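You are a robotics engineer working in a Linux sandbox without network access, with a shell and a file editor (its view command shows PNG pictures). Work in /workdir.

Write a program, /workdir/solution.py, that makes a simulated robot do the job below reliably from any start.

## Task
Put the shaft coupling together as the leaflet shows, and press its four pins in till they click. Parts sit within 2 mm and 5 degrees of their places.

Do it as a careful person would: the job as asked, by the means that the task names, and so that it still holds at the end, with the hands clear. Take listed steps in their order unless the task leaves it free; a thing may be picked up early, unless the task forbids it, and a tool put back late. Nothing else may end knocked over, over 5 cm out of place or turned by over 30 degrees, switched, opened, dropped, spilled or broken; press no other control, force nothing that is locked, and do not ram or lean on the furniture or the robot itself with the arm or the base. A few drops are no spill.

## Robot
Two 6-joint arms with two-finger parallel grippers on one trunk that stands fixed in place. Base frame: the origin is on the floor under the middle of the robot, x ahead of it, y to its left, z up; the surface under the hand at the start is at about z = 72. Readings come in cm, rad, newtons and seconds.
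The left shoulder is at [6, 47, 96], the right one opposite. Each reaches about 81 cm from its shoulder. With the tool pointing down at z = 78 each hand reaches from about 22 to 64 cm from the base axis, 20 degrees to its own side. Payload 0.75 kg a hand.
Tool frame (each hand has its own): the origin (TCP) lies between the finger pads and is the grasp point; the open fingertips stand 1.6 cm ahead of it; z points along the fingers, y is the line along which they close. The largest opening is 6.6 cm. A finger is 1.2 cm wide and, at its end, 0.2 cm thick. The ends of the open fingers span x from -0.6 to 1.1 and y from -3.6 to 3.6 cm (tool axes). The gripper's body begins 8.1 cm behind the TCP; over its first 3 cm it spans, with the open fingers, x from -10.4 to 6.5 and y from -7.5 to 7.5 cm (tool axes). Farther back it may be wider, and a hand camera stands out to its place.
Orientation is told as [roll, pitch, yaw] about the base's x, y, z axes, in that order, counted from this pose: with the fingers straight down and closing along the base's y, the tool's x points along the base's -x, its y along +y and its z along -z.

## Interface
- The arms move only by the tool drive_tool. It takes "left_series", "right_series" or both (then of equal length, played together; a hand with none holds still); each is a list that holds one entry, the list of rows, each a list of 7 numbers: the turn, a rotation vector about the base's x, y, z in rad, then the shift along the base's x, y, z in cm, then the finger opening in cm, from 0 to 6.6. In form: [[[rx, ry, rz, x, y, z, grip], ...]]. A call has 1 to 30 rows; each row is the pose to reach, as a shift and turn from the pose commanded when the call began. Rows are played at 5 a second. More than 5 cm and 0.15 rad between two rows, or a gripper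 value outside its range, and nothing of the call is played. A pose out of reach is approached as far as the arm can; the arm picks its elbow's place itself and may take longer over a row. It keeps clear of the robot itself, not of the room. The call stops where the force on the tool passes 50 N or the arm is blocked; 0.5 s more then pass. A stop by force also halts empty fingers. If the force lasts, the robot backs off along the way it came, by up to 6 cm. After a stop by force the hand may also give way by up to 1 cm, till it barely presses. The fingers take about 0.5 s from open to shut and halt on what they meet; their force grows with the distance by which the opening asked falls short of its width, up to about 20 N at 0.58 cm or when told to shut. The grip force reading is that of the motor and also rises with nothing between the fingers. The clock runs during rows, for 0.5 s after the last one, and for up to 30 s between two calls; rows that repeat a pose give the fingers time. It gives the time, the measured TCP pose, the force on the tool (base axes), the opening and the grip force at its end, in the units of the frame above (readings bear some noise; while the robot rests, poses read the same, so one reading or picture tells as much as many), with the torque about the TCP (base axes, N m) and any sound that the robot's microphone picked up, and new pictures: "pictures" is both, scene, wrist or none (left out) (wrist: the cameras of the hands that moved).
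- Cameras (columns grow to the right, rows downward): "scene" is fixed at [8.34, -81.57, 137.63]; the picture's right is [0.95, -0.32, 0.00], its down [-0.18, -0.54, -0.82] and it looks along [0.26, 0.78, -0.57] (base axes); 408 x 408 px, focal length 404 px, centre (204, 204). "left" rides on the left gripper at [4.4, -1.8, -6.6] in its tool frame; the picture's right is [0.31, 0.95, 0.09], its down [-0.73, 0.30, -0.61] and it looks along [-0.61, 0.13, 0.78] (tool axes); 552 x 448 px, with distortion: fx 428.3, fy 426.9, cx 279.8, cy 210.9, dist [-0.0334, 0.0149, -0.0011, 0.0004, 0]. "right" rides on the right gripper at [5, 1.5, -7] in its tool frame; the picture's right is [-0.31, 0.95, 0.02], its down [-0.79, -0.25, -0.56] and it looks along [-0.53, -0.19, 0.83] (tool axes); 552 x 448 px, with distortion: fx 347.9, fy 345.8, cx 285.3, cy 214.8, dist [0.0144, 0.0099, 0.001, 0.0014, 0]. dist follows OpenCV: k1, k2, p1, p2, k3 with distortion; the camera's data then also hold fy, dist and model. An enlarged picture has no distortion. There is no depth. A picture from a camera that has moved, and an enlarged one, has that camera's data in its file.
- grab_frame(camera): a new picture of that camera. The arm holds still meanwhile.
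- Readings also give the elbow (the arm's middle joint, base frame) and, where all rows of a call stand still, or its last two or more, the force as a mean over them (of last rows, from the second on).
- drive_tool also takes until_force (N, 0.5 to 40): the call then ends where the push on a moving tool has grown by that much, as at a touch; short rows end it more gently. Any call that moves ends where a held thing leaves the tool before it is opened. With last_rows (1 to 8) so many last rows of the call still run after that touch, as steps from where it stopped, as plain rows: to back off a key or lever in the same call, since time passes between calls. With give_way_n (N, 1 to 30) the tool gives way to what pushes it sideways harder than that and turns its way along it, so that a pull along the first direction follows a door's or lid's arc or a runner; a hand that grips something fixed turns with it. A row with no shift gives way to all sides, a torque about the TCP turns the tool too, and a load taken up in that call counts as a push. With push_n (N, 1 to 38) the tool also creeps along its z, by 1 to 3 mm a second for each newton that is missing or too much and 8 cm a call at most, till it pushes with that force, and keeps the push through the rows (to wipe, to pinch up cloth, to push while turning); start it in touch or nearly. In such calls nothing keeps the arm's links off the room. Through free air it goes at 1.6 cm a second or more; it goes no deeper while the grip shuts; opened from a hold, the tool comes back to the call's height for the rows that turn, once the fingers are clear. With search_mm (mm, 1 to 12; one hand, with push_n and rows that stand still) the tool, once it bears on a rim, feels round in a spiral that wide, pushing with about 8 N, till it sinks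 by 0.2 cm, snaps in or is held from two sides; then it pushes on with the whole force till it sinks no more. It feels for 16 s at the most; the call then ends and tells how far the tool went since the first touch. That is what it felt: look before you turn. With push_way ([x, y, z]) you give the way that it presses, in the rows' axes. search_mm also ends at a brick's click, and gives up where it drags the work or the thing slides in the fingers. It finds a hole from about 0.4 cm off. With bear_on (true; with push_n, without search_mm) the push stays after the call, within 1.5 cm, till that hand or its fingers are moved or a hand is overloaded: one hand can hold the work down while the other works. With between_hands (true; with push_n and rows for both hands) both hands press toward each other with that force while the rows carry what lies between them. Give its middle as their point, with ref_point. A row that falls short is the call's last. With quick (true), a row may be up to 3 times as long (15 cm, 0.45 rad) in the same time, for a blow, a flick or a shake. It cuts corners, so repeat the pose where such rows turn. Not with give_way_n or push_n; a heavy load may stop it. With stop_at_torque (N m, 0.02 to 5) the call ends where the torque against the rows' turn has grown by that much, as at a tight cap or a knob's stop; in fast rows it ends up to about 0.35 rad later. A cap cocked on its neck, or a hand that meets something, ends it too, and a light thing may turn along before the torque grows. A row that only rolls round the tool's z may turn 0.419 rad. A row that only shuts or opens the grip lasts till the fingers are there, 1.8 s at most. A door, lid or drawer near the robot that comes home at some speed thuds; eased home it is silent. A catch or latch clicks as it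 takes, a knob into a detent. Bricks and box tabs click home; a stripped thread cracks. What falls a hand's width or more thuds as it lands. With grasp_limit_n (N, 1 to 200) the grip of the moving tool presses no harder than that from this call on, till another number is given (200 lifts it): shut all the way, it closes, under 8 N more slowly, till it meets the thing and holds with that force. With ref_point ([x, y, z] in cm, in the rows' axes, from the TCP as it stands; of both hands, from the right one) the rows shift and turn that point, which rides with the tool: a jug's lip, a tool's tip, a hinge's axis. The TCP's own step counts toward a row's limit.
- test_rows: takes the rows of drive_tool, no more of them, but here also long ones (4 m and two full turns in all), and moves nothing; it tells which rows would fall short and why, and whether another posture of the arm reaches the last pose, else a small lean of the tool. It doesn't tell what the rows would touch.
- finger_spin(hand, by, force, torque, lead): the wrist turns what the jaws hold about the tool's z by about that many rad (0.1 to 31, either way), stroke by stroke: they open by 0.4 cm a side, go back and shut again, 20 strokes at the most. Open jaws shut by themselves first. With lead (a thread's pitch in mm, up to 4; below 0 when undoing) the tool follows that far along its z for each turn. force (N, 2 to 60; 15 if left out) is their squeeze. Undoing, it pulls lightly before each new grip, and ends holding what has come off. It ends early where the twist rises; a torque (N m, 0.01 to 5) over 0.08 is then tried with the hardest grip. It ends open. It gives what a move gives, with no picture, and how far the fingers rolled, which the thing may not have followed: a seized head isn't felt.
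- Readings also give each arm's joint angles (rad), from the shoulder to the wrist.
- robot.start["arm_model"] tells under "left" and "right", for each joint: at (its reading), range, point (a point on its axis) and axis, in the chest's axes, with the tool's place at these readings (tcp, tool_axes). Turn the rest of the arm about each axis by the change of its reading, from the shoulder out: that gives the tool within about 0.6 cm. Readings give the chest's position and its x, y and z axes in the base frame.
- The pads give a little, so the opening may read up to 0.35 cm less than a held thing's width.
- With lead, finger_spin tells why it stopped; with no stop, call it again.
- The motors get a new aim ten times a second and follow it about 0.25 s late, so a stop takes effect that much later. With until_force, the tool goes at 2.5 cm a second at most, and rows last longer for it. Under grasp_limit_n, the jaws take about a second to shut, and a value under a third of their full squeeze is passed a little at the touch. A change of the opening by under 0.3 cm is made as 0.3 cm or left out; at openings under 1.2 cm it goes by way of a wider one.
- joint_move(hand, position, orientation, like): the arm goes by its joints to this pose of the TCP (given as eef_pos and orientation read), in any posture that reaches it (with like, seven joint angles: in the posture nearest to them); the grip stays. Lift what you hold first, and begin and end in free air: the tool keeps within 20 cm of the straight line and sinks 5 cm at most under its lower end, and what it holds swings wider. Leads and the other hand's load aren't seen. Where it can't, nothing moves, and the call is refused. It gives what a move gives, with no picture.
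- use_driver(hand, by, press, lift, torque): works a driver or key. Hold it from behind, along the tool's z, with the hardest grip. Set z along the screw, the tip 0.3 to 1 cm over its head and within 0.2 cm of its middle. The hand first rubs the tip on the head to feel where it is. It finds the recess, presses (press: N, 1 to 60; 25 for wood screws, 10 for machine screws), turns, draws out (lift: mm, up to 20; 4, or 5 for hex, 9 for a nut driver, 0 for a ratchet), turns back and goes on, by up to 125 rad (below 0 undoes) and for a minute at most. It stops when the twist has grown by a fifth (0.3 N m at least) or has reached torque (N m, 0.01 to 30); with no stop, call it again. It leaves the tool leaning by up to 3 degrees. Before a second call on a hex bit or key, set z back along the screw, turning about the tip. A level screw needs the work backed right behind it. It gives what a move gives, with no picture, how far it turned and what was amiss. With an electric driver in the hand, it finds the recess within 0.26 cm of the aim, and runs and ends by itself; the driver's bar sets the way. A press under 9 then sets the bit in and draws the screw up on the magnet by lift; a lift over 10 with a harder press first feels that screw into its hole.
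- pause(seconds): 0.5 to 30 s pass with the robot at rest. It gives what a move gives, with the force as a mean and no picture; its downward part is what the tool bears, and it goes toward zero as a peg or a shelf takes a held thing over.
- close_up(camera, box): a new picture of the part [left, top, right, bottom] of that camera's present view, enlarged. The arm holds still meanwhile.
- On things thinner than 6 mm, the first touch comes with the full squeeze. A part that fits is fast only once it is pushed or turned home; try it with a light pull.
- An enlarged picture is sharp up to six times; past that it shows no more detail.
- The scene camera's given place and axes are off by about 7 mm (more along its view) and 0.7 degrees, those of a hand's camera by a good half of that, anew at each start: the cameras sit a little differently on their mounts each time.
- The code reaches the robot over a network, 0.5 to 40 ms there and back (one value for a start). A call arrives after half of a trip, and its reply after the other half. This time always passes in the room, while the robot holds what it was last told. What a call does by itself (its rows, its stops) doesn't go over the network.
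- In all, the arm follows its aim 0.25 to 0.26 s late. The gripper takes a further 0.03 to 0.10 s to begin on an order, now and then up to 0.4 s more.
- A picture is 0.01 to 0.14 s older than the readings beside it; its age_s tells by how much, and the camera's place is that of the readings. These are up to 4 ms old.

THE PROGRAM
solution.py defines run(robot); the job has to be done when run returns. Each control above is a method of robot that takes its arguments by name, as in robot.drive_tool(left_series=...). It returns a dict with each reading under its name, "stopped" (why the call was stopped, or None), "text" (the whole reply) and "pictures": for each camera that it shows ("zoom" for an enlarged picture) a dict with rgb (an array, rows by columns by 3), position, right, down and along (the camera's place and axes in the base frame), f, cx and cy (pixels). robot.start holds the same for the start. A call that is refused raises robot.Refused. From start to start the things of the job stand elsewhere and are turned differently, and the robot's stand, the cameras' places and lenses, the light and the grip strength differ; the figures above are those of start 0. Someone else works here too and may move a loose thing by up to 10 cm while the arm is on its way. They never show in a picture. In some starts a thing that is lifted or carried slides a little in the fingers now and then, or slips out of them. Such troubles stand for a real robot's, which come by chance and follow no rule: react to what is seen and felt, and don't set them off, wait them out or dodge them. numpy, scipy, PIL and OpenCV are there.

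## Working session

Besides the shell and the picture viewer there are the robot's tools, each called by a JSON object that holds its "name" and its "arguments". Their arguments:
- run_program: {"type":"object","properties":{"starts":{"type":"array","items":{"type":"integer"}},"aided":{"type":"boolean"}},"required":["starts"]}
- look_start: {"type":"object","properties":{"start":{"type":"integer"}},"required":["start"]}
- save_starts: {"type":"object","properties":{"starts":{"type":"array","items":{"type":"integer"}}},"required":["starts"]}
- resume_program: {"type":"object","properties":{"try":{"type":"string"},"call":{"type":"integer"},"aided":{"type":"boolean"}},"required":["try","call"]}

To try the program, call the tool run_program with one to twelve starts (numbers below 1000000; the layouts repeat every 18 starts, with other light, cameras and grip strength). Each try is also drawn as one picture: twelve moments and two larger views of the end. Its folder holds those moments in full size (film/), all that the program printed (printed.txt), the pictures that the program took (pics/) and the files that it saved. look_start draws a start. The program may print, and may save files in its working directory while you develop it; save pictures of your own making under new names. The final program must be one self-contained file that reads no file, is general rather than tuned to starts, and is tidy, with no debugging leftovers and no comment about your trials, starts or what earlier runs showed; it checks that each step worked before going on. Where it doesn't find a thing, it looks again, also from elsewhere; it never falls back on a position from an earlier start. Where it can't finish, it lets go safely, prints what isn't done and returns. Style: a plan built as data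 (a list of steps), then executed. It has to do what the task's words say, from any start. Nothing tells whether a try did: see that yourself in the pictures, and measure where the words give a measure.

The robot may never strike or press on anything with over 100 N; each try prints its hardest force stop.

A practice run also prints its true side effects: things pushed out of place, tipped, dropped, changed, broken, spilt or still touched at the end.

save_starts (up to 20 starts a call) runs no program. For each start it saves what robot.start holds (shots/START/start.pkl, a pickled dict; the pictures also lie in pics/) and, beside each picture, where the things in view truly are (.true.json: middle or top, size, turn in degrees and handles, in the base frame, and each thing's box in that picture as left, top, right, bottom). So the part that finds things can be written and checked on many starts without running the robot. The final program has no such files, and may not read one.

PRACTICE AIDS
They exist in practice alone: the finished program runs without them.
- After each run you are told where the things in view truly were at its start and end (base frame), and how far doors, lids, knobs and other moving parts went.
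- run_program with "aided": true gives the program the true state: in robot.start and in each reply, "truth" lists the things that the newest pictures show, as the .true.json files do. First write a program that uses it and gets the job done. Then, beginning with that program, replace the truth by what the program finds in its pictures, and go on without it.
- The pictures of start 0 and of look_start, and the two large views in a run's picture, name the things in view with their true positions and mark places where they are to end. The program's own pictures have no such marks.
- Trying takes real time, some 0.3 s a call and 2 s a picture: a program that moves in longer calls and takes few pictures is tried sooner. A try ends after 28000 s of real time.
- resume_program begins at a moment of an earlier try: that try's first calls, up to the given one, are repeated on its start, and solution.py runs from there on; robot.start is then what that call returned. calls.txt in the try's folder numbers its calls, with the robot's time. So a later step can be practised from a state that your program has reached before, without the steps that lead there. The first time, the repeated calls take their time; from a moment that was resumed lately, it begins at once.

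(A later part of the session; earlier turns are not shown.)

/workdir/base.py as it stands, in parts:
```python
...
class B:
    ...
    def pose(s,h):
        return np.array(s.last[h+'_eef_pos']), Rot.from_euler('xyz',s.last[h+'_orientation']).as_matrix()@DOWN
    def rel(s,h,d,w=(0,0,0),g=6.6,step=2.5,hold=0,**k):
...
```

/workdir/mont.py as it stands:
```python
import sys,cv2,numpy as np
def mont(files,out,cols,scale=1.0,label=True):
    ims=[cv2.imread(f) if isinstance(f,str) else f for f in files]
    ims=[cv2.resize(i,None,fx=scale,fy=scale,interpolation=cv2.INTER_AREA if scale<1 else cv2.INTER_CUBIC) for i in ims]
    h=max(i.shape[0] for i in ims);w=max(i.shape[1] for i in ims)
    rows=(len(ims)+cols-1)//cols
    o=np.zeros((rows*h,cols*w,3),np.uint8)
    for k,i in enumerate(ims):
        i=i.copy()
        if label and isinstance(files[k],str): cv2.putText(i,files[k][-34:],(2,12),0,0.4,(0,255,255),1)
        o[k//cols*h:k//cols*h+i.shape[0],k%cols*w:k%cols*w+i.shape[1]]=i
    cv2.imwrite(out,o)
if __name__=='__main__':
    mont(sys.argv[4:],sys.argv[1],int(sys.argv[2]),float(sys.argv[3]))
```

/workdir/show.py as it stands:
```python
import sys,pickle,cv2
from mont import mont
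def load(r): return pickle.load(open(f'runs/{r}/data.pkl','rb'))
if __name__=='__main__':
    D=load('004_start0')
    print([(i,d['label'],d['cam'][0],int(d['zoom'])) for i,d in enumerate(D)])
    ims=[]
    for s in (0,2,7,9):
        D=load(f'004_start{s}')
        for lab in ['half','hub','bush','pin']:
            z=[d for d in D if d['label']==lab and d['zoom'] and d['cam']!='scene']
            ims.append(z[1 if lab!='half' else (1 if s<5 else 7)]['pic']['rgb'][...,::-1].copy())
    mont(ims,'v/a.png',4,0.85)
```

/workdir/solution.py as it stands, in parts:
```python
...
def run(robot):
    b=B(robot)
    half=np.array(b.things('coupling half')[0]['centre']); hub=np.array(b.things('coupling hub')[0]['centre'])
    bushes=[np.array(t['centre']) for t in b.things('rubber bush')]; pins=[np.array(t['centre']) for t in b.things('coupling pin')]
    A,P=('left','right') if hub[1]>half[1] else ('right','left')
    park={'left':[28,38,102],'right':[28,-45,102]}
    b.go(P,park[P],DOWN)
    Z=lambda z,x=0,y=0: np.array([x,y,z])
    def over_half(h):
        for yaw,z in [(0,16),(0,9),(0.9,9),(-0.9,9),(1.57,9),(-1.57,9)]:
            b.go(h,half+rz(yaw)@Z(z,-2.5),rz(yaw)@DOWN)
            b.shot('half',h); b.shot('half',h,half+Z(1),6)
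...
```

View /workdir/v/a.png

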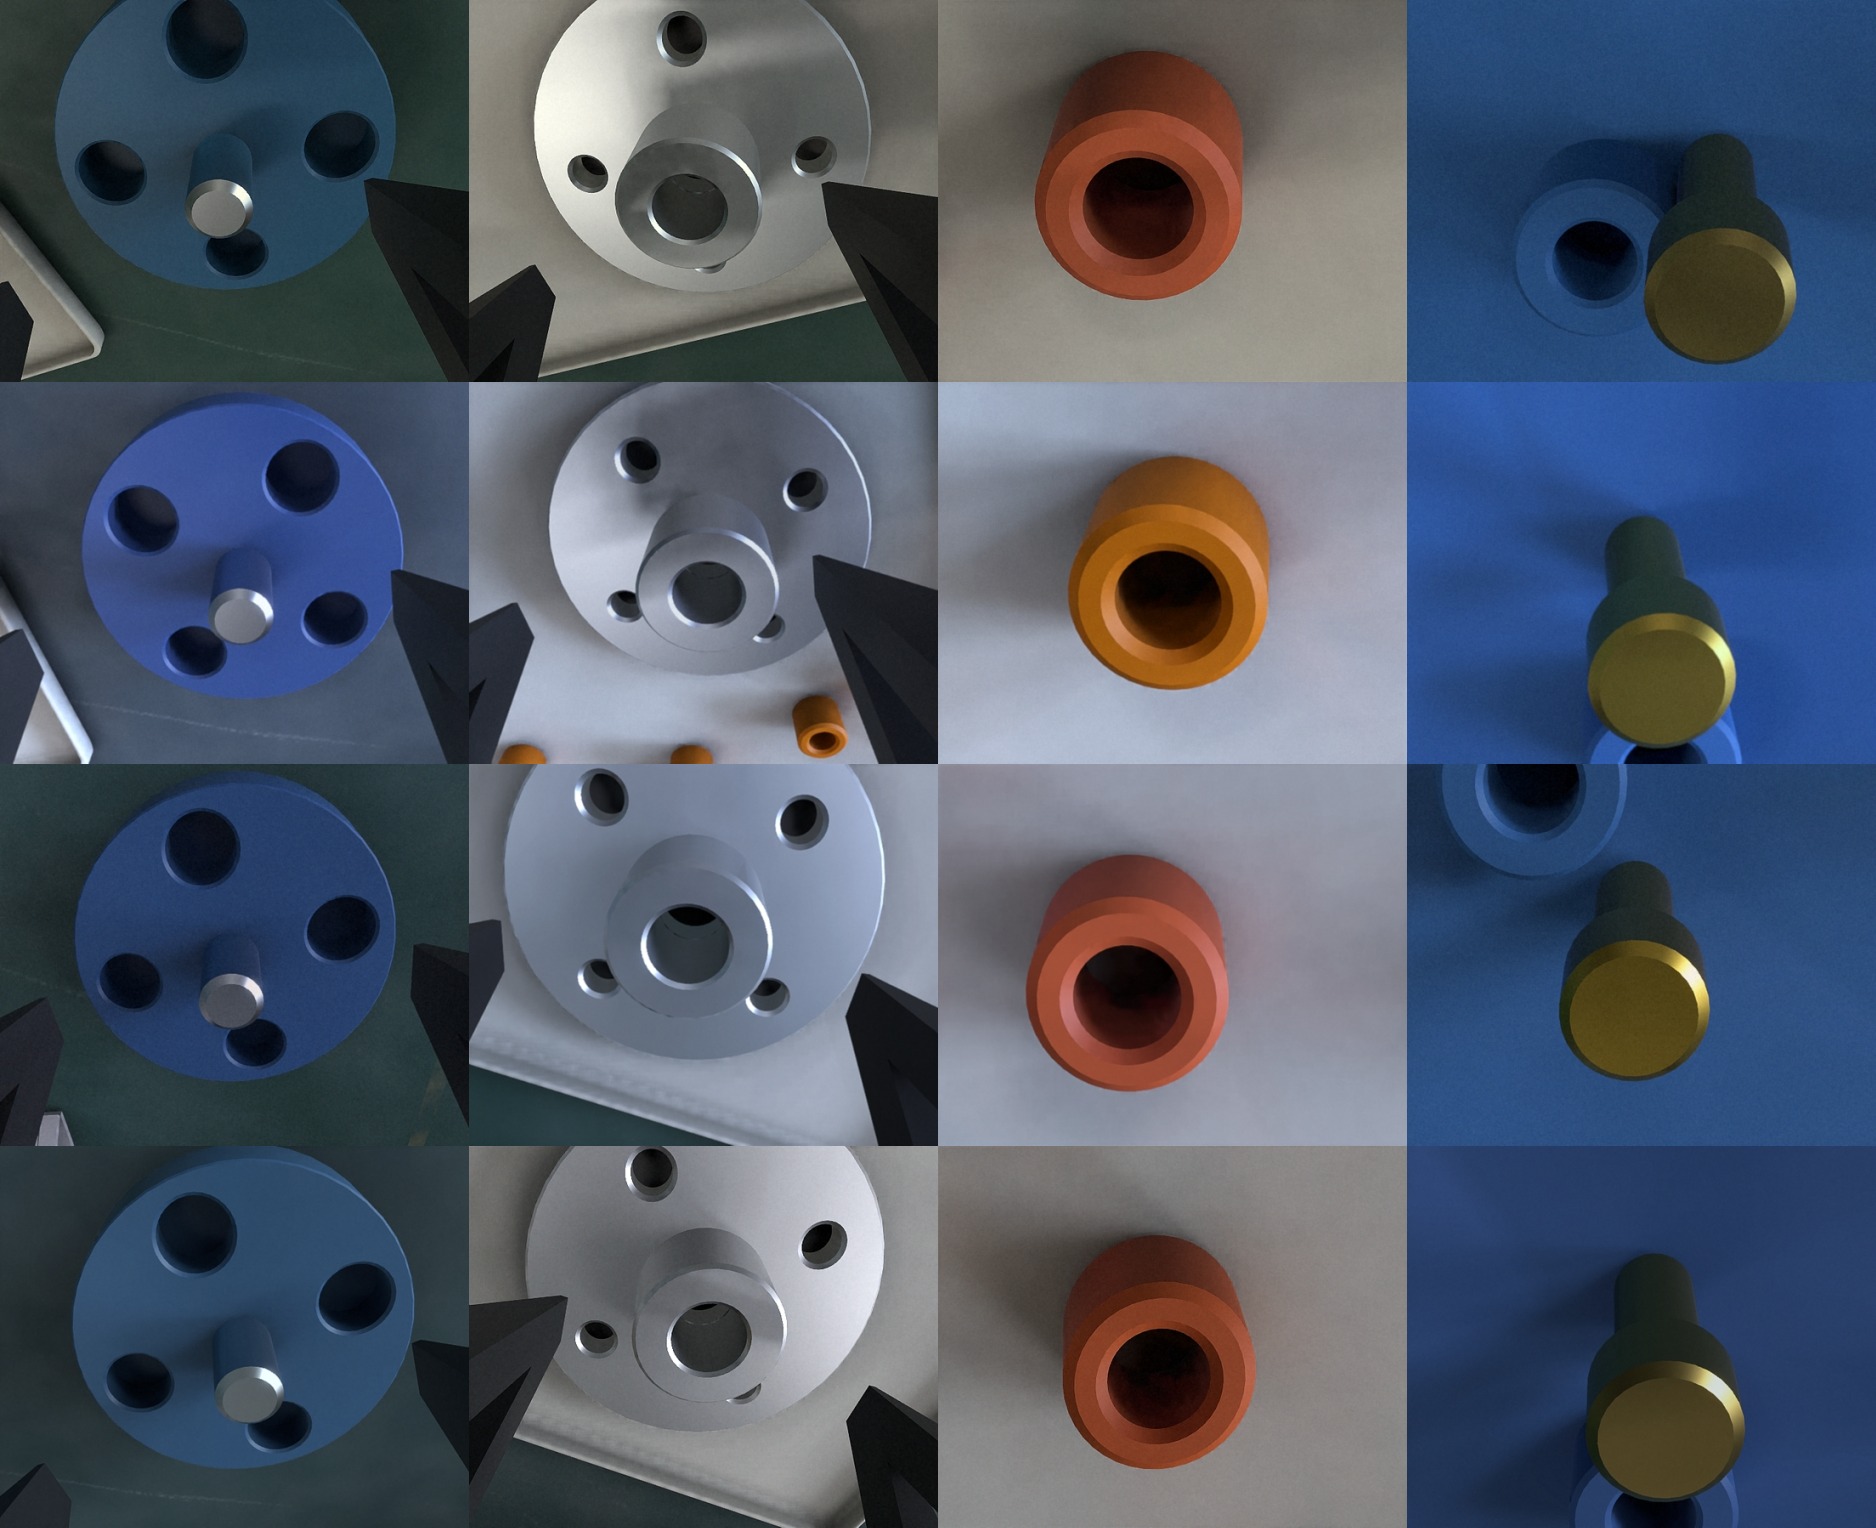

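```bash
cd /workdir; mkdir -p src; cat > src/a_geometry.py <<'E'
from dataclasses import dataclass, field

import cv2
import numpy as np
from scipy import ndimage
from scipy.spatial.transform import Rotation

# ---------------------------------------------------------------- geometry

UP = np.array([0.0, 0.0, 1.0])
FINGERS_DOWN = np.diag([-1.0, 1.0, -1.0])
QUARTER = np.pi / 2
norm = np.linalg.norm


def vec(*values):
    return np.array(values, float)


def unit(v):
    return v / np.maximum(norm(v, axis=-1, keepdims=True), 1e-12)


def turn(rotvec):
    return Rotation.from_rotvec(rotvec).as_matrix()


def rotvec_of(matrix):
    return Rotation.from_matrix(matrix).as_rotvec()


def swing(a, b):
    """The shortest rotation vector that takes direction a to direction b."""
    axis = np.cross(a, b)
    return unit(axis) * np.arctan2(norm(axis), a @ b)


def wrap(angle, period=2 * np.pi):
    return (angle + period / 2) % period - period / 2


def bearing(v):
    return np.arctan2(v[1], v[0])


def heading(angle):
    return np.stack([np.cos(angle), np.sin(angle), np.zeros_like(angle)], axis=-1)


@dataclass
class Pose:
    """A rigid transform; `a @ b` chains two of them, `a(points)` applies one."""
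    p: np.ndarray
    R: np.ndarray = field(default_factory=lambda: np.eye(3))

    def __call__(self, points):
        return np.asarray(points) @ self.R.T + self.p

    def __matmul__(self, other):
        return Pose(self(other.p), self.R @ other.R)

    @property
    def inverse(self):
        return Pose(-self.p @ self.R, self.R.T)

    @property
    def axis(self):
        return self.R[:, 2]

    def moved(self, shift, rotvec=(0, 0, 0)):
        return Pose(self.p + shift, turn(rotvec) @ self.R)


class View:
    """A picture without distortion, and the pose of the camera that took it."""

    def __init__(self, picture, frame=None):
        axes = np.column_stack([picture["right"], picture["down"], picture["along"]])
        self.pose = Pose(np.array(picture["position"], float), Rotation.from_matrix(axes).as_matrix())
        if frame is not None:
            self.pose = frame @ self.pose
        self.focal = vec(picture["f"], picture.get("fy", picture["f"]))
        self.centre = vec(picture["cx"], picture["cy"]) - 0.5
        self.rgb = np.ascontiguousarray(picture["rgb"], np.uint8)
        if picture.get("dist") is not None:
            lens = np.diag([*self.focal, 1.0])
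            lens[:2, 2] = self.centre
            maps = cv2.initUndistortRectifyMap(lens, np.array(picture["dist"], float), None, lens,
                                               self.rgb.shape[1::-1], cv2.CV_32FC1)
            self.rgb = cv2.remap(self.rgb, *maps, cv2.INTER_CUBIC, borderMode=cv2.BORDER_REPLICATE)
        self.size = vec(*self.rgb.shape[1::-1])
        self.tone = cv2.GaussianBlur(np.log(self.rgb.astype(np.float32) + 40), (0, 0), 0.8)

    def depth(self, points):
        return self.pose.inverse(points)[..., 2]

    def project(self, points):
        local = self.pose.inverse(points)
        return local[..., :2] / np.maximum(local[..., 2:], 0.05) * self.focal + self.centre

    def ray(self, pixels):
        flat = (np.asarray(pixels) - self.centre) / self.focal
        return unit(np.concatenate([flat, np.ones_like(flat[..., :1])], axis=-1) @ self.pose.R.T)

    def at_height(self, pixels, z):
        ray = self.ray(pixels)
        return self.pose.p + ray * (z - self.pose.p[2]) / np.minimum(ray[..., 2:], -1e-3)

    def shows(self, pixels, margin=3):
        return np.all((pixels >= margin) & (pixels <= self.size - 1 - margin), axis=-1)

    def scale(self, point):
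        """Pixels per cm at a point."""
        return self.focal[0] / max(self.depth(point), 0.05)

    def cover(self, *point_sets):
        """The mask of what the convex hulls of these point sets cover."""
        mask = np.zeros(self.rgb.shape[:2], np.uint8)
        for points in point_sets:
            pixels = np.clip(self.project(points), -2e4, 2e4)
            cv2.fillConvexPoly(mask, cv2.convexHull(np.round(pixels).astype(np.int32)), 1)
        return mask > 0


def sample(image, pixels):
    """Bilinear samples of an image at a two-dimensional array of pixel positions."""
    return cv2.remap(image, pixels.astype(np.float32), None, cv2.INTER_LINEAR, borderMode=cv2.BORDER_REPLICATE)
E
cat > fit0.py <<'E'
exec(open('src/a_geometry.py').read())
class Shape:
    def __init__(self,name,outside,bore=(),holes=(),pc=3.5):
        self.name=name; self.outside=np.array(outside,float); self.bore=np.array(bore,float).reshape(-1,2); self.holes=np.array(holes,float).reshape(-1,2)
        self.pc=pc; self.height=self.outside[-1,0]; self.radius=self.outside[:,1].max()
    def solid(self,P,skin=0.012):
        z=P[...,2]; r=np.hypot(P[...,0],P[...,1])
        ins=r<np.minimum(np.interp(z+skin,*self.outside.T,left=0,right=0),np.interp(z-skin,*self.outside.T,left=0,right=0))-skin
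        if len(self.bore): ins&=r>np.interp(z,*self.bore.T,left=-1)+skin
        if len(self.holes):
            a=np.abs(P[...,:2]); ins&=np.hypot(a.max(-1)-self.pc,a.min(-1))>np.interp(z,*self.holes.T,left=-1)+skin
        return ins
    def edges(self,eye,counts=None,spacing=0.15):
        P=[];T=[];ids=[];cn=[]
        rings=[(vec(0,0,z),r) for z,r in [*self.outside,*self.bore]]+[(self.pc*heading(k*QUARTER)+UP*z,r) for k in range(4) for z,r in self.holes]
        for k,(c,r) in enumerate(rings):
            n=int(np.clip(2*np.pi*r/spacing,16,120)) if counts is None else counts[len(cn)];cn.append(n)
            a=np.arange(n)*2*np.pi/n
            P.append(c+r*heading(a));T.append(heading(a+QUARTER));ids+=[k]*n
        for (z0,r0),(z1,r1) in zip(self.outside,self.outside[1:]):
            if abs(r0-r1)<1e-9 and np.hypot(*eye[:2])>r0*1.1:
                for sg in (1,-1):
                    n=max(2,int((z1-z0)/spacing)) if counts is None else counts[len(cn)];cn.append(n)
                    z=z0+(z1-z0)*(np.arange(n)+.5)/n
                    P.append(r0*heading(bearing(eye)+sg*np.arccos(r0/np.hypot(*eye[:2])))+z[:,None]*UP);T.append(np.tile(UP,(n,1)));ids+=[100]*n
        return np.vstack(P),np.vstack(T),np.array(ids),cn
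    def hides(self,P,eye):
        steps=np.concatenate([np.arange(0.06,0.6,0.06),np.arange(0.6,9,0.2)])
        return self.solid(P[:,None]+unit(eye-P)[:,None]*steps[:,None]).any(1)
def peaks(view,uv,n,L,tang=2):
    t=np.arange(-L-2,L+3)
    tg=np.stack([-n[:,1],n[:,0]],1)
    prof=np.mean([sample(view.tone,uv[:,None]+n[:,None]*t[:,None]+k*tg[:,None]) for k in np.linspace(-tang,tang,5)],0)
    g=norm(prof[:,2:]-prof[:,:-2],axis=2)/2
    floor=np.percentile(g,35)
    a,b,c=g[:,:-2],g[:,1:-1],g[:,2:]
    is_=(b>a)&(b>=c)&(b>2.5*floor)
    pos=t[2:-2]+0.5*(a-c)/np.minimum(a-2*b+c,-1e-9)
    w=np.where(is_,b**2/(b**2+(5*floor)**2),0)
    idx=np.argsort(-w,1)[:,:8]
    return np.take_along_axis(pos,idx,1),np.take_along_axis(w,idx,1)
def prep(view,shape,pose,mask=None):
    eye=pose.inverse(view.pose.p); sp=max(0.08,7/view.scale(pose.p))
    P,T,ids,cn=shape.edges(eye,spacing=sp)
    uv=view.project(pose(P)); ok=view.shows(uv)
    ok[ok]=~shape.hides(P[ok],eye)
    if mask is not None: ok[ok]=~mask[uv[ok,1].astype(int),uv[ok,0].astype(int)]
    d=unit(view.project(pose(P+0.01*T))-uv)[ok]
    return P[ok],uv[ok],np.stack([d[:,1],-d[:,0]],1),ids[ok],(eye,cn,ok)
def fit(view,shape,pose,sp=0.5,sr=0.06,rounds=5,mask=None,sig_end=1.0):
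    rng=np.random.default_rng(0)
    for rd in range(rounds):
        P,uv,n,ids,_=prep(view,shape,pose,mask)
        top=Pose(UP*shape.height*0.7)
        mv=lambda d:(pose@top).moved(d[:3],d[3:])@top.inverse
        J=np.stack([((view.project(mv(e*1e-4)(P))-uv)*n).sum(1)/1e-4 for e in np.eye(6)],1)
        S=np.array([sp]*3+[sr]*3)*0.35**rd
        spread=np.sqrt(np.mean((J**2)@S**2)); L=int(np.clip(2*spread,6,70))
        pos,w=peaks(view,uv,n,L)
        D=rng.normal(size=(60 if rd<3 else 1,6))*S; D[0]=0
        for sig in np.geomspace(max(spread*.6,1.5),max(sig_end,spread*.08),10):
            r=pos[None]-(D@J.T)[:,:,None]; k=w*np.exp(-r**2/(2*sig**2)); s=k.sum(2)
            tgt=(k*r).sum(2)/(s+1e-9); W=k.max(2)
            H=np.einsum('mn,ni,nj->mij',W,J,J,optimize=True)+np.diag(sig**2/S**2)
            D=D+1.3*np.linalg.solve(H,((W*tgt)@J)[...,None])[...,0]
        sc=W.mean(1); b=sc.argmax(); pose=mv(D[b])
    return pose,sc[b]
def draw(view,shape,pose,im=None,k=2):
    im=cv2.resize(view.rgb[...,::-1],None,fx=k,fy=k,interpolation=cv2.INTER_CUBIC) if im is None else im
    for u in prep(view,shape,pose)[1]: cv2.circle(im,tuple(np.round(((u+.5)*k-.5)*8).astype(int)),8,(0,255,0),-1,cv2.LINE_AA,3)
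    return im
MK={
'half':(lambda rf,zf,R,zt,c,rs,cs,rh,ch,pc:Shape('half',[(0,rf),(zf,rf),(zf,R),(zt-c,R),(zt,R-c),(zt,rs),(7.6-cs,rs),(7.6,rs-cs)],holes=[(zt-1.8,rh),(zt-ch,rh),(zt,rh+ch)],pc=pc),dict(rf=3.5,zf=2.4,R=5.1,zt=4.6,c=.1,rs=.9,cs=.2,rh=1.02,ch=.1,pc=3.5)),
'hub':(lambda R,zt,c,rb,cb,ri,ci,rh,ch,pc:Shape('hub',[(0,R-c),(c,R),(zt-c,R),(zt,R-c),(zt,rb),(4-cb,rb),(4,rb-cb)],bore=[(0.1,ri),(4-ci,ri),(4,ri+ci)],holes=[(0,rh),(zt-ch,rh),(zt,rh+ch)],pc=pc),dict(R=5.1,zt=1.2,c=.1,rb=1.9,cb=.1,ri=.92,ci=.1,rh=.55,ch=.1,pc=3.5)),
'bush':(lambda R,c,cz,ri,ci,ciz,c0:Shape('bush',[(0,R-c0),(c0,R),(1.8-cz,R),(1.8,R-c)],bore=[(0,ri),(1.8-ciz,ri),(1.8,ri+ci)]),dict(R=1.,c=.12,cz=.12,ri=.52,ci=.15,ciz=.15,c0=.12)),
'pin':(lambda r,c0,zh,R,c,cz:Shape('pin',[(0,r-c0),(c0,r),(zh,r),(zh,R),(4-cz,R),(4,R-c)]),dict(r=.5,c0=.12,zh=2.8,R=.8,c=.12,cz=.12))}
NAMES={'half':'coupling half','hub':'coupling hub','bush':'rubber bush','pin':'coupling pin'}
E
cat > t1.py <<'E'
from fit0 import *
from show import load
from mont import mont
np.set_printoptions(precision=2,suppress=True)
ims=[]
for s in (0,9):
  for d in load(f'004_start{s}'):
    if d['cam']=='scene' and d['label'] in MK:
        v=View(d['pic']); sh=MK[d['label']][0](**MK[d['label']][1])
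        ts=[t for t in d['truth'] if t['name']==NAMES[d['label']]]
        t=min(ts,key=lambda t:norm(v.project(t['centre'])-v.size/2))
        p0=Pose(vec(*t['centre'][:2],t['foot_top_z'][0]),turn(UP*np.radians(t['yaw']+45)))
        best=max([fit(v,sh,p0.moved(0,UP*a),sp=1.0,sr=0.02) for a in (0,np.pi/4)],key=lambda x:x[1])
        p,sc=best
        print(s,d['label'],sc,p.p-p0.p,np.degrees(rotvec_of(p.R@p0.R.T)))
        ims.append(draw(v,sh,p))
mont(ims,'v/a.png',3,0.75)
E
time python3 t1.py
```

```text
0 half 0.6397700210650458 [ 0.12 -0.23 -1.79] [ 0.1  -0.57  0.11]
0 hub 0.6652757318317521 [ 0.04 -0.69 -1.31] [-0.13 -0.49  0.27]
0 pin 0.7861586812037287 [-0.   -0.06 -1.88] [-0.34 -0.48 43.82]
9 half 0.5177686155175569 [ 1.94  0.42 -0.03] [ 0.26  0.22 -1.49]
9 hub 0.245654504851676 [-3.86 -9.69  2.4 ] [-8.33  5.42  1.09]
9 pin 0.7355569935949395 [ 1.57  0.49 -0.23] [0.79 0.22 0.2 ]
real	0m2.772s
user	0m4.622s
sys	0m0.178s
```

View /workdir/v/a.png

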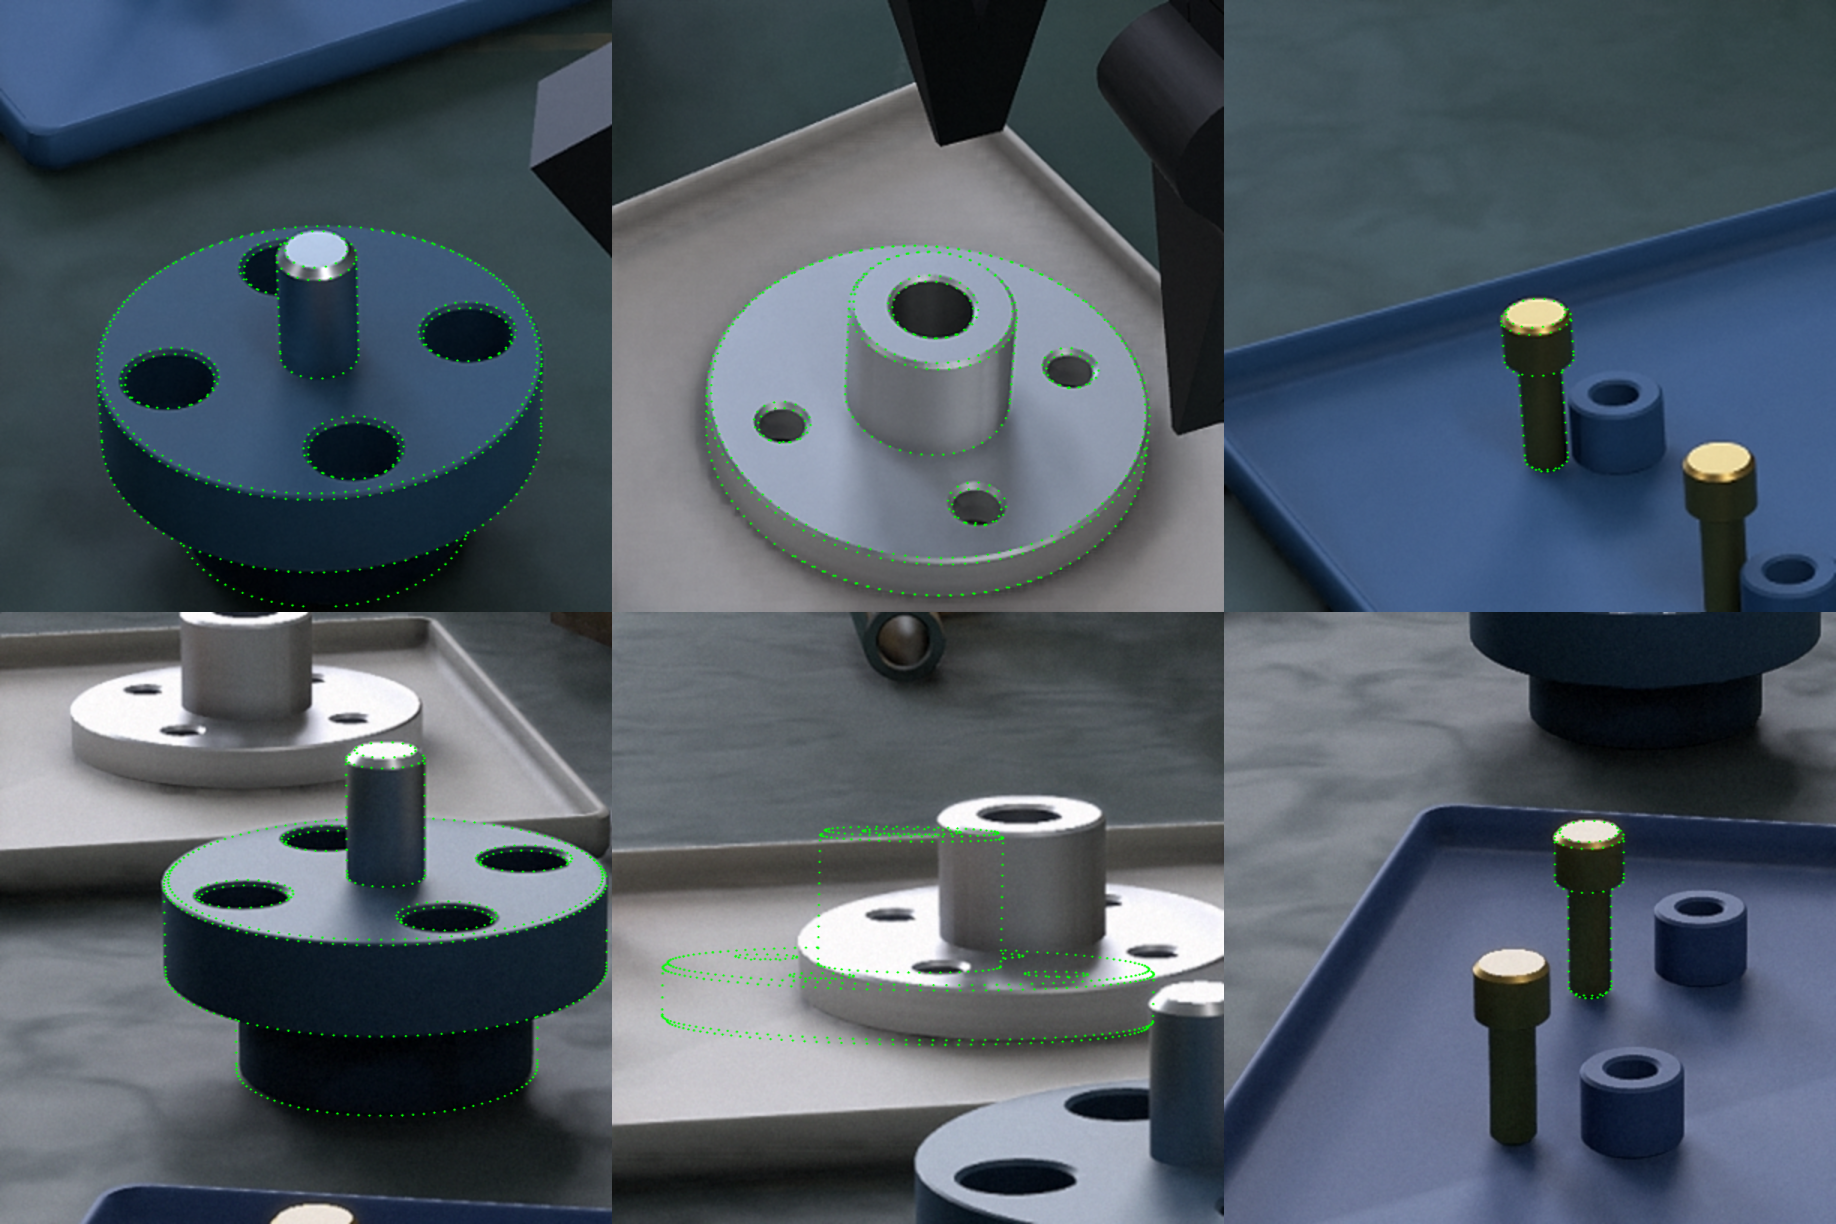

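```bash
cd /workdir; cat > t2.py <<'E'
from fit0 import *
from show import load
from mont import mont
import pickle
np.set_printoptions(precision=2,suppress=True,linewidth=200)
obs={k:[] for k in MK}
for s in (0,2,7,9):
  for i,d in enumerate(load(f'004_start{s}')):
    if d['zoom'] and d['label'] in MK:
        v=View(d['pic']); sh=MK[d['label']][0](**MK[d['label']][1])
        ts=[t for t in d['truth'] if t['name']==NAMES[d['label']]]
        if not ts: continue
        t=min(ts,key=lambda t:norm(v.project(t['centre'])-v.size/2))
        p0=Pose(vec(*t['centre'][:2],t['foot_top_z'][0]),turn(UP*np.radians(t['yaw']+45)))
        try: p,sc=fit(v,sh,p0,sp=0.7,sr=0.04 if d['cam']!='scene' else .02)
        except Exception as e: continue
        p,sc=fit(v,sh,p,sp=0.2,sr=0.03 if d['cam']!='scene' else .01,rounds=3)
        if sc>.4: obs[d['label']].append([v,p,p0,d,s,i])
        else: print('bad',s,i,d['label'],d['cam'],sc)
out={}
for lab,(mk,par) in MK.items():
    par=dict(par); keys=list(par)
    for it,sig in enumerate([3,3,2,2,1.5,1.5,1,1,1,1,1,1]):
        H=np.eye(len(keys))*10; g=np.zeros(len(keys)); back=[]
        for o in obs[lab]:
            v,p=o[:2]; P,uv,n,ids,(eye,cn,ok)=prep(v,mk(**par),p)
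            Jp=np.stack([((v.project(p.moved(e[:3]*1e-4,e[3:]*1e-4)(P))-uv)*n).sum(1)/1e-4 for e in np.eye(6)],1)
            Jd=np.stack([((v.project(p(mk(**{**par,k:par[k]+1e-4}).edges(eye,cn)[0][ok]))-uv)*n).sum(1)/1e-4 for k in keys],1)
            pos,w=peaks(v,uv,n,10); k=w*np.exp(-pos**2/2/sig**2); r=(k*pos).sum(1)/(k.sum(1)+1e-9); W=k.max(1)
            A=Jp.T*W@Jp+np.eye(6)*1e-1; B=Jp.T*W@Jd; a=Jp.T*W@r
            H+=Jd.T*W@Jd-B.T@np.linalg.solve(A,B); g+=Jd.T*W@r-B.T@np.linalg.solve(A,a); back.append((A,B,a,W.mean()))
        dd=np.linalg.solve(H,g)
        for k,x in zip(keys,dd): par[k]+=x
        for o,(A,B,a,_) in zip(obs[lab],back):
            e=np.linalg.solve(A,a-B@dd); o[1]=o[1].moved(e[:3],e[3:])
    print(lab,len(obs[lab]),{k:round(float(x),3) for k,x in par.items()},np.array([b[3] for b in back]))
for lab in ['half','hub','bush','pin']:
  for v,p,p0,d,s,i in obs[lab]:
    if d['cam']=='scene': continue
    h=d['cam']; tcp=np.array(d['read'][h+'_eef_pos'])
    if lab in('bush','pin'): p=Pose(p.p,turn(swing(UP,p.axis))@p0.R)
    E=p0@p.inverse
    print(s,lab,h,'dtcp',E(tcp)-tcp,'rot',np.degrees(rotvec_of(E.R)),np.array(d['read'][h+'_joint angles']))
E
export OMP_NUM_THREADS=1; time python3 t2.py > o.txt; head -20 o.txt | grep -v dtcp; grep dtcp o.txt | sort -s -k1,1 -k3,3
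```

```text
bad 0 7 bush right 0.2332805480305435
bad 0 9 bush right 0.20468677092346968
bad 0 27 half right 0.16498555597136125
bad 0 32 half right 0.15407924984123542
bad 0 35 pin left 0.17416861670679082
bad 0 37 pin left 0.18381878655858575
bad 0 50 half left 0.1082681109389221
bad 0 52 half left 0.12084810995055195
bad 0 64 half scene 0.2139297596876857
bad 0 66 pin scene 0.35640343217269455
bad 2 35 pin left 0.18887330971315777
bad 2 37 pin left 0.1791020802297151
bad 2 39 pin left 0.17023390387847595
bad 2 64 half scene 0.16050665108780782
bad 2 66 pin scene 0.25451547499843624
bad 7 64 half scene 0.37055515426640045
bad 7 65 hub scene 0.1694657412187952
bad 9 65 hub scene 0.24596167559210144
half 45 {'rf': 5.554, 'zf': 1.326, 'R': 6.201, 'zt': 3.967, 'c': 0.017, 'rs': 1.103, 'cs': 0.247, 'rh': 1.257, 'ch': 0.124, 'pc': 4.276} [0.78 0.74 0.71 0.7  0.63 0.71 0.66 0.7  0.71 0.71 0.68 0.65 0.69 0.65 0.65 0.64 0.66 0.63 0.65 0.61 0.69 0.69 0.68 0.69 0.69 0.67 0.69 0.69 0.69 0.67 0.71 0.66 0.62 0.71 0.71 0.7  0.68 0.65 0.79
 0.77 0.78 0.74 0.81 0.75 0.68]
0 half left dtcp [-1.21 -2.55  2.37] rot [-2.8  -0.18 -1.87] [ 1.13  0.93  0.    0.8  -0.01  1.42  2.04]
0 half left dtcp [-2.05  0.04  2.27] rot [-2.72 -0.34 -1.7 ] [1.1  0.82 0.   1.03 0.03 1.34 0.2 ]
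0 half left dtcp [ 0.16 -2.68  2.69] rot [-2.92 -0.15 -2.01] [ 1.11  1.16  0.    0.3  -0.03  1.74  2.67]
0 half left dtcp [-1.14  0.81  2.15] rot [-2.66 -0.43 -1.73] [ 1.08  0.83  0.    1.02 -0.    1.35 -0.48]
0 pin left dtcp [-0.16 -0.51 -0.32] rot [-1.61 -1.51 -0.  ] [0.43 0.45 0.   1.83 0.01 0.84 0.42]
0 half right dtcp [-1.05  1.02  3.59] rot [-4.18 -4.28  3.88] [ 1.07  0.55  0.    1.25 -0.    1.34  1.07]
0 half right dtcp [-1.15  1.06  2.27] rot [-4.02 -4.11  4.75] [ 1.08  0.62  0.    1.35 -0.    1.17  1.08]
0 half right dtcp [-1.44 -0.67  1.87] rot [-3.89 -3.89  5.13] [1.05 0.62 0.   1.41 0.01 1.13 0.15]
0 half right dtcp [-0.52 -1.68  2.16] rot [-3.99 -3.64  4.96] [ 1.02  0.65  0.    1.35  0.02  1.2  -0.55]
0 hub right dtcp [ 0.19  0.49 -0.15] rot [-4.42 -1.83  6.27] [0.71 0.31 0.   1.97 0.   0.87 0.7 ]
0 hub right dtcp [ 0.12  0.61 -0.23] rot [-4.37 -1.61  6.49] [ 0.68  0.45  0.    1.89 -0.    0.81  0.68]
0 hub right dtcp [ 0.14  0.62 -0.25] rot [-4.38 -1.63  6.48] [ 0.68  0.45  0.    1.89 -0.    0.81  0.68]
2 half left dtcp [-2.82 -0.51  4.1 ] rot [-0.44 -2.58 -1.54] [ 1.1   1.09  0.    0.26 -0.    1.78  1.1 ]
2 half left dtcp [-2.92 -0.81  2.61] rot [-0.25 -2.75 -2.22] [1.11 1.08 0.   0.49 0.   1.55 1.11]
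2 half left dtcp [-2.76 -1.68  2.5 ] rot [-0.33 -2.83 -1.83] [ 1.11  1.23  0.    0.23 -0.01  1.68  1.48]
2 half left dtcp [-2.01  1.02  2.25] rot [-0.06 -2.78 -2.38] [1.09 1.04 0.   0.65 0.02 1.5  0.18]
2 half left dtcp [-2.54 -0.83  2.6 ] rot [-0.34 -2.65 -1.92] [ 1.08  1.2   0.    0.27 -0.01  1.68  1.12]
2 half left dtcp [-0.41  1.47  2.25] rot [ 0.11 -2.97 -2.28] [ 1.05  1.07  0.    0.57  0.03  1.54 -0.52]
2 half right dtcp [-1.67  0.44  4.55] rot [ 0.52  1.54 -4.45] [ 0.99  0.5   0.    1.34 -0.01  1.29  0.98]
2 half right dtcp [-1.61  0.46  3.08] rot [ 0.53  1.45 -4.75] [ 1.    0.59  0.    1.43 -0.01  1.11  1.  ]
2 half right dtcp [-1.53 -1.09  2.75] rot [ 0.76  0.97 -4.84] [0.96 0.59 0.   1.49 0.01 1.08 0.06]
2 half right dtcp [-0.54  1.41  2.86] rot [ 0.53  1.67 -4.6 ] [ 1.    0.67  0.    1.3  -0.02  1.2   1.9 ]
2 half right dtcp [-0.57 -1.68  2.81] rot [ 0.87  0.91 -4.75] [ 0.93  0.63  0.    1.4   0.02  1.17 -0.64]
2 half right dtcp [0.76 1.52 2.9 ] rot [ 0.7   1.76 -4.47] [0.97 0.75 0.   1.13 0.   1.32 2.53]
2 hub right dtcp [-0.18 -0.09  0.41] rot [ 0.65  1.22 -5.08] [ 0.85  0.09  0.    2.33 -0.01  0.71  0.85]
2 hub right dtcp [-0.14 -0.11  0.34] rot [ 0.52  0.9  -5.22] [0.78 0.24 0.   2.31 0.01 0.6  0.77]
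2 hub right dtcp [-0.13 -0.09  0.31] rot [ 0.4   0.87 -5.24] [0.78 0.24 0.   2.31 0.01 0.6  0.77]
2 bush right dtcp [-0.39  0.11  0.98] rot [ 0.79  0.51 -0.  ] [0.32 0.31 0.   2.24 0.01 0.58 0.3 ]
2 bush right dtcp [-0.34  0.11  1.03] rot [ 0.76  0.82 -0.  ] [ 0.5   0.42  0.    2.03 -0.01  0.69  0.51]
7 half left dtcp [-1.78  2.08  4.16] rot [-2.12  3.29 -1.27] [ 0.93  1.08  0.    0.26 -0.01  1.8   0.93]
7 half left dtcp [-1.76  2.03  4.14] rot [-2.09  3.26 -1.31] [ 0.93  1.1   0.    0.23 -0.01  1.8   0.93]
7 half left dtcp [-1.76  2.03  3.83] rot [-2.12  3.32 -1.15] [ 0.93  1.11  0.    0.25 -0.01  1.78  0.95]
7 half left dtcp [-1.71  2.01  3.98] rot [-2.1   3.29 -1.26] [ 0.93  1.11  0.    0.24 -0.01  1.79  0.9 ]
7 half left dtcp [-1.7   2.01  3.97] rot [-2.09  3.28 -1.3 ] [ 0.93  1.11  0.    0.22 -0.01  1.79  0.92]
7 half left dtcp [-1.68  2.12  3.75] rot [-2.17  3.34 -1.19] [ 0.93  1.12  0.    0.25 -0.01  1.77  0.8 ]
7 hub left dtcp [-0.13  0.52 -0.02] rot [-2.12  2.55  2.05] [0.67 0.43 0.   1.76 0.   0.96 0.67]
7 hub left dtcp [-0.01  0.53 -0.06] rot [-2.18  2.39  2.13] [0.64 0.57 0.   1.65 0.01 0.93 0.63]
7 hub left dtcp [-0.01  0.53 -0.07] rot [-2.25  2.38  2.1 ] [0.64 0.57 0.   1.65 0.01 0.93 0.63]
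7 bush left dtcp [-0.25  0.56  0.58] rot [-1.65  1.73  0.  ] [ 0.57  0.24  0.    2.3  -0.    0.59  0.57]
7 bush left dtcp [-0.25  0.56  0.61] rot [-1.53  2.21 -0.  ] [ 0.72  0.37  0.    2.07 -0.01  0.69  0.73]
7 half right dtcp [-1.91  0.34  4.44] rot [0.36 0.27 1.01] [ 0.85  0.8   0.    0.77 -0.01  1.56  0.84]
7 half right dtcp [-1.89  0.28  2.9 ] rot [0.44 0.22 0.91] [ 0.85  0.83  0.    0.94 -0.01  1.35  0.84]
7 half right dtcp [-1.48 -1.31  2.52] rot [0.53 0.46 0.84] [ 0.81  0.83  0.    1.01  0.01  1.33 -0.07]
7 half right dtcp [-0.84  1.57  2.79] rot [0.23 0.13 0.99] [ 0.86  0.99  0.    0.65 -0.03  1.53  1.75]
7 half right dtcp [-0.4  -1.8   2.63] rot [0.36 0.68 0.9 ] [ 0.79  0.9   0.    0.88  0.02  1.43 -0.77]
7 half right dtcp [-0.09  1.63  2.87] rot [0.21 0.09 1.16] [ 0.83  1.2   0.    0.23 -0.    1.78  1.98]
7 pin right dtcp [-0.06  0.08  0.02] rot [0.55 0.41 0.  ] [0.69 0.28 0.   2.13 0.   0.71 0.69]
7 pin right dtcp [-0.07  0.05  0.05] rot [ 0.67  0.34 -0.  ] [0.39 0.18 0.   2.29 0.   0.67 0.38]
7 pin right dtcp [-0.06  0.08  0.02] rot [ 0.64  0.42 -0.  ] [0.56 0.43 0.   1.89 0.   0.83 0.57]
9 half left dtcp [-2.28  0.79  3.35] rot [ 4.17 -0.54  0.3 ] [ 0.91  1.06  0.    0.33 -0.01  1.75  0.89]
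9 half left dtcp [-2.02  0.43  4.48] rot [ 2.57 -1.73  0.4 ] [ 0.91  1.08  0.    0.3  -0.01  1.74  0.9 ]
9 half left dtcp [-1.98  0.28  4.38] rot [ 2.57 -1.72  0.37] [ 0.92  1.09  0.    0.3  -0.01  1.74  0.96]
9 half left dtcp [-2.31  0.47  4.15] rot [ 2.56 -1.79  0.21] [ 0.92  1.15  0.    0.22 -0.    1.76  0.8 ]
9 half left dtcp [-2.14  0.39  4.12] rot [ 2.58 -1.78  0.19] [ 0.92  1.12  0.    0.31 -0.    1.71  0.84]
9 half left dtcp [-2.41  0.7   3.91] rot [ 2.56 -1.9   0.2 ] [0.92 1.15 0.   0.26 0.   1.73 0.63]
9 hub left dtcp [-0.53 -0.37  0.52] rot [ 3.29 -0.82 -1.81] [0.5  0.61 0.   1.46 0.01 1.07 0.49]
9 hub left dtcp [-0.53 -0.46  0.67] rot [ 3.12 -0.34 -1.87] [0.48 0.74 0.   1.35 0.   1.04 0.48]
9 hub left dtcp [-0.52 -0.45  0.66] rot [ 3.14 -0.39 -1.83] [0.48 0.74 0.   1.35 0.   1.04 0.48]
9 bush left dtcp [-0.86 -0.6   1.43] rot [ 2.76  0.08 -0.  ] [ 0.39  0.45  0.    1.93 -0.01  0.73  0.39]
9 bush left dtcp [-0.79 -0.46  1.47] rot [ 2.74 -0.31 -0.  ] [ 0.57  0.46  0.    1.9  -0.01  0.75  0.57]
9 half right dtcp [-1.83  0.38  3.09] rot [-1.45 -1.33 -1.43] [ 0.87  0.83  0.    0.74 -0.01  1.56  0.86]
9 half right dtcp [-1.82  0.38  1.55] rot [-1.34 -1.37 -1.15] [ 0.87  0.87  0.    0.9  -0.01  1.35  0.87]
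9 half right dtcp [-1.61 -1.34  1.26] rot [-0.94 -1.65 -1.12] [ 0.84  0.88  0.    0.96  0.02  1.34 -0.06]
9 half right dtcp [-0.66  1.81  1.47] rot [-1.49 -1.06 -1.33] [ 0.88  1.07  0.    0.52 -0.03  1.59  1.78]
9 half right dtcp [-0.43 -2.06  1.34] rot [-0.74 -1.38 -1.25] [ 0.82  0.94  0.    0.83  0.02  1.43 -0.75]
9 half right dtcp [-0.65  1.42  1.54] rot [-1.67 -1.09 -1.48] [ 0.84  1.19  0.    0.26 -0.01  1.75  1.54]
9 pin right dtcp [-0.18 -0.01 -0.84] rot [-0.95 -0.52 -0.  ] [0.67 0.4  0.   1.95 0.   0.77 0.68]
9 pin right dtcp [-0.15 -0.04 -0.84] rot [-0.91 -0.51 -0.  ] [0.59 0.22 0.   2.25 0.01 0.65 0.59]
9 pin right dtcp [-0.19 -0.06 -0.79] rot [-1.18 -0.38  0.  ] [ 0.49  0.55  0.    1.69 -0.01  0.9   0.48]
real	0m48.194s
user	0m47.685s
sys	0m0.251s
```

```bash
cd /workdir; sed -i "s/par=dict(par); keys=list(par)/par=dict(par); keys=[k for k in par if k not in {'half':['pc','rf','zf'],'hub':['pc'],'bush':['R'],'pin':['R']}[lab]]/" t2.py
sed -i "s/zt=4.6,c=.1/zt=4.6,c=.01/" fit0.py
cat >> t2.py <<'E'
pickle.dump({l:[(p.p,p.R,p0.p,p0.R,d['read'],d['cam'],s,i) for v,p,p0,d,s,i in o] for l,o in obs.items()},open('obs.pkl','wb'))
E
export OMP_NUM_THREADS=1; time python3 t2.py > o.txt; grep -v dtcp o.txt | grep -v bad; grep dtcp o.txt | sort -s -k1,1 -k3,3 | grep -v hub| awk 'NR%2==0'
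```

```text
half 46 {'rf': 3.5, 'zf': 2.4, 'R': 5.073, 'zt': 4.623, 'c': 0.01, 'rs': 0.903, 'cs': 0.202, 'rh': 1.029, 'ch': 0.101, 'pc': 3.5} [0.75 0.72 0.69 0.68 0.67 0.61 0.69 0.65 0.68 0.69 0.69 0.68 0.63 0.68 0.63 0.64 0.63 0.65 0.63 0.64 0.6  0.67 0.67 0.66 0.67 0.67 0.66 0.68 0.68 0.7  0.65 0.7  0.65 0.46 0.61 0.7  0.69 0.69 0.66
 0.65 0.77 0.76 0.77 0.73 0.8  0.73]
hub 14 {'R': 5.021, 'zt': 1.199, 'c': 0.0, 'rb': 1.9, 'cb': 0.103, 'ri': 0.932, 'ci': 0.104, 'rh': 0.534, 'ch': 0.121, 'pc': 3.5} [0.78 0.79 0.8  0.8  0.72 0.77 0.78 0.84 0.76 0.8  0.8  0.63 0.75 0.82]
bush 6 {'R': 1.0, 'c': 0.12, 'cz': 0.129, 'ri': 0.533, 'ci': 0.124, 'ciz': 0.12, 'c0': 0.119} [0.85 0.84 0.89 0.88 0.85 0.84]
pin 9 {'r': 0.5, 'c0': 0.111, 'zh': 2.828, 'R': 0.8, 'c': 0.121, 'cz': 0.129} [0.71 0.75 0.82 0.74 0.6  0.86 0.87 0.81 0.82]
0 half left dtcp [-0.42 -1.01 -0.14] rot [-2.82 -0.17 -1.88] [ 1.13  0.93  0.    0.8  -0.01  1.42  2.04]
0 half left dtcp [-0.24 -0.93 -0.15] rot [-2.94 -0.16 -2.02] [ 1.11  1.16  0.    0.3  -0.03  1.74  2.67]
0 pin left dtcp [-0.19 -0.53 -0.26] rot [-1.61 -1.53  0.  ] [0.43 0.45 0.   1.83 0.01 0.84 0.42]
0 half right dtcp [ 0.46  0.6  -0.4 ] rot [-4.04 -4.1   4.74] [ 1.08  0.62  0.    1.35 -0.    1.17  1.08]
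0 half right dtcp [-0.1  -0.21 -0.36] rot [-4.02 -3.64  4.96] [ 1.02  0.65  0.    1.35  0.02  1.2  -0.55]
2 half left dtcp [-1.04 -0.39 -0.11] rot [-0.27 -2.72 -2.21] [1.11 1.08 0.   0.49 0.   1.55 1.11]
2 half left dtcp [-0.46  0.03 -0.11] rot [-0.04 -2.75 -2.36] [1.09 1.04 0.   0.65 0.02 1.5  0.18]
2 half left dtcp [ 0.04 -0.05 -0.13] rot [ 0.15 -2.95 -2.29] [ 1.05  1.07  0.    0.57  0.03  1.54 -0.52]
2 half right dtcp [-0.01 -0.11  0.23] rot [ 0.54  1.47 -4.75] [ 1.    0.59  0.    1.43 -0.01  1.11  1.  ]
2 half right dtcp [-0.01 -0.1   0.22] rot [ 0.55  1.69 -4.6 ] [ 1.    0.67  0.    1.3  -0.02  1.2   1.9 ]
2 half right dtcp [ 0.01 -0.1   0.18] rot [ 0.72  1.74 -4.44] [0.97 0.75 0.   1.13 0.   1.32 2.53]
2 bush right dtcp [ 0.   -0.03  0.19] rot [ 0.75  0.83 -0.  ] [ 0.5   0.42  0.    2.03 -0.01  0.69  0.51]
7 half left dtcp [ 0.14  0.78 -0.09] rot [-2.07  3.31 -1.31] [ 0.93  1.1   0.    0.23 -0.01  1.8   0.93]
7 half left dtcp [ 0.16  0.77 -0.11] rot [-2.1   3.33 -1.27] [ 0.93  1.11  0.    0.24 -0.01  1.79  0.9 ]
7 half left dtcp [ 0.17  0.78 -0.16] rot [-2.13  3.39 -1.18] [ 0.93  1.12  0.    0.25 -0.01  1.77  0.8 ]
7 bush left dtcp [ 0.07  0.59 -0.26] rot [-1.55  2.22 -0.  ] [ 0.72  0.37  0.    2.07 -0.01  0.69  0.73]
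7 half right dtcp [-0.2   0.07  0.07] rot [0.43 0.24 0.91] [ 0.85  0.83  0.    0.94 -0.01  1.35  0.84]
7 half right dtcp [-0.02  0.14  0.03] rot [0.24 0.13 1.01] [ 0.86  0.99  0.    0.65 -0.03  1.53  1.75]
7 half right dtcp [0.04 0.15 0.03] rot [0.19 0.1  1.15] [ 0.83  1.2   0.    0.23 -0.    1.78  1.98]
7 pin right dtcp [-0.11  0.05  0.12] rot [ 0.66  0.32 -0.  ] [0.39 0.18 0.   2.29 0.   0.67 0.38]
9 half left dtcp [-0.53  0.2  -0.64] rot [ 4.17 -0.53  0.29] [ 0.91  1.06  0.    0.33 -0.01  1.75  0.89]
9 half left dtcp [-0.28 -0.11  0.38] rot [ 2.55 -1.72  0.37] [ 0.92  1.09  0.    0.3  -0.01  1.74  0.96]
9 half left dtcp [-0.37 -0.06  0.58] rot [ 2.56 -1.75  0.19] [ 0.92  1.12  0.    0.31 -0.    1.71  0.84]
9 bush left dtcp [-0.49 -0.43  0.52] rot [2.74 0.1  0.  ] [ 0.39  0.45  0.    1.93 -0.01  0.73  0.39]
9 half right dtcp [-0.15  0.06 -0.99] rot [-1.5  -1.32 -1.43] [ 0.87  0.83  0.    0.74 -0.01  1.56  0.86]
9 half right dtcp [-0.12 -0.25 -0.87] rot [-0.95 -1.63 -1.11] [ 0.84  0.88  0.    0.96  0.02  1.34 -0.06]
9 half right dtcp [-0.   -0.41 -0.89] rot [-0.75 -1.38 -1.25] [ 0.82  0.94  0.    0.83  0.02  1.43 -0.75]
9 pin right dtcp [-0.22 -0.   -0.78] rot [-0.96 -0.53 -0.  ] [0.67 0.4  0.   1.95 0.   0.77 0.68]
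9 pin right dtcp [-0.22 -0.05 -0.73] rot [-1.19 -0.39 -0.  ] [ 0.49  0.55  0.    1.69 -0.01  0.9   0.48]
real	0m45.254s
user	0m44.938s
sys	0m0.166s
```

```bash
cd /workdir; cat > t3.py <<'E'
from fit0 import *
from show import load
from mont import mont
ims=[]
def tool(d,h): return Pose(np.array(d['read'][h+'_eef_pos']),Rotation.from_euler('xyz',d['read'][h+'_orientation']).as_matrix()@FINGERS_DOWN)
for s,idx in ((2,[10,11,12,13]),(7,[10,11,12,16]),(9,[23,30,53,60])):
    D=load(f'004_start{s}')
    for i in idx:
        d=D[i]; v=View(d['pic']); im=(255*(v.rgb[...,::-1]/255.)**.55).astype(np.uint8)
        if d['cam']!='scene':
            T=tool(d,d['cam']); g=d['read'][d['cam']+'_gripper_width']
            for sg in(1,-1):
                for P in ([0,sg*g/2,1.6],[0,sg*g/2,0],[.6,sg*g/2,0],[-.6,sg*g/2,0]):
                    cv2.circle(im,tuple(v.project(T(P)).astype(int)),2,(0,0,255),-1)
        ims.append(im)
mont(ims,'v/a.png',4,0.9)
E
python3 t3.py
```

```text
(no output)
```

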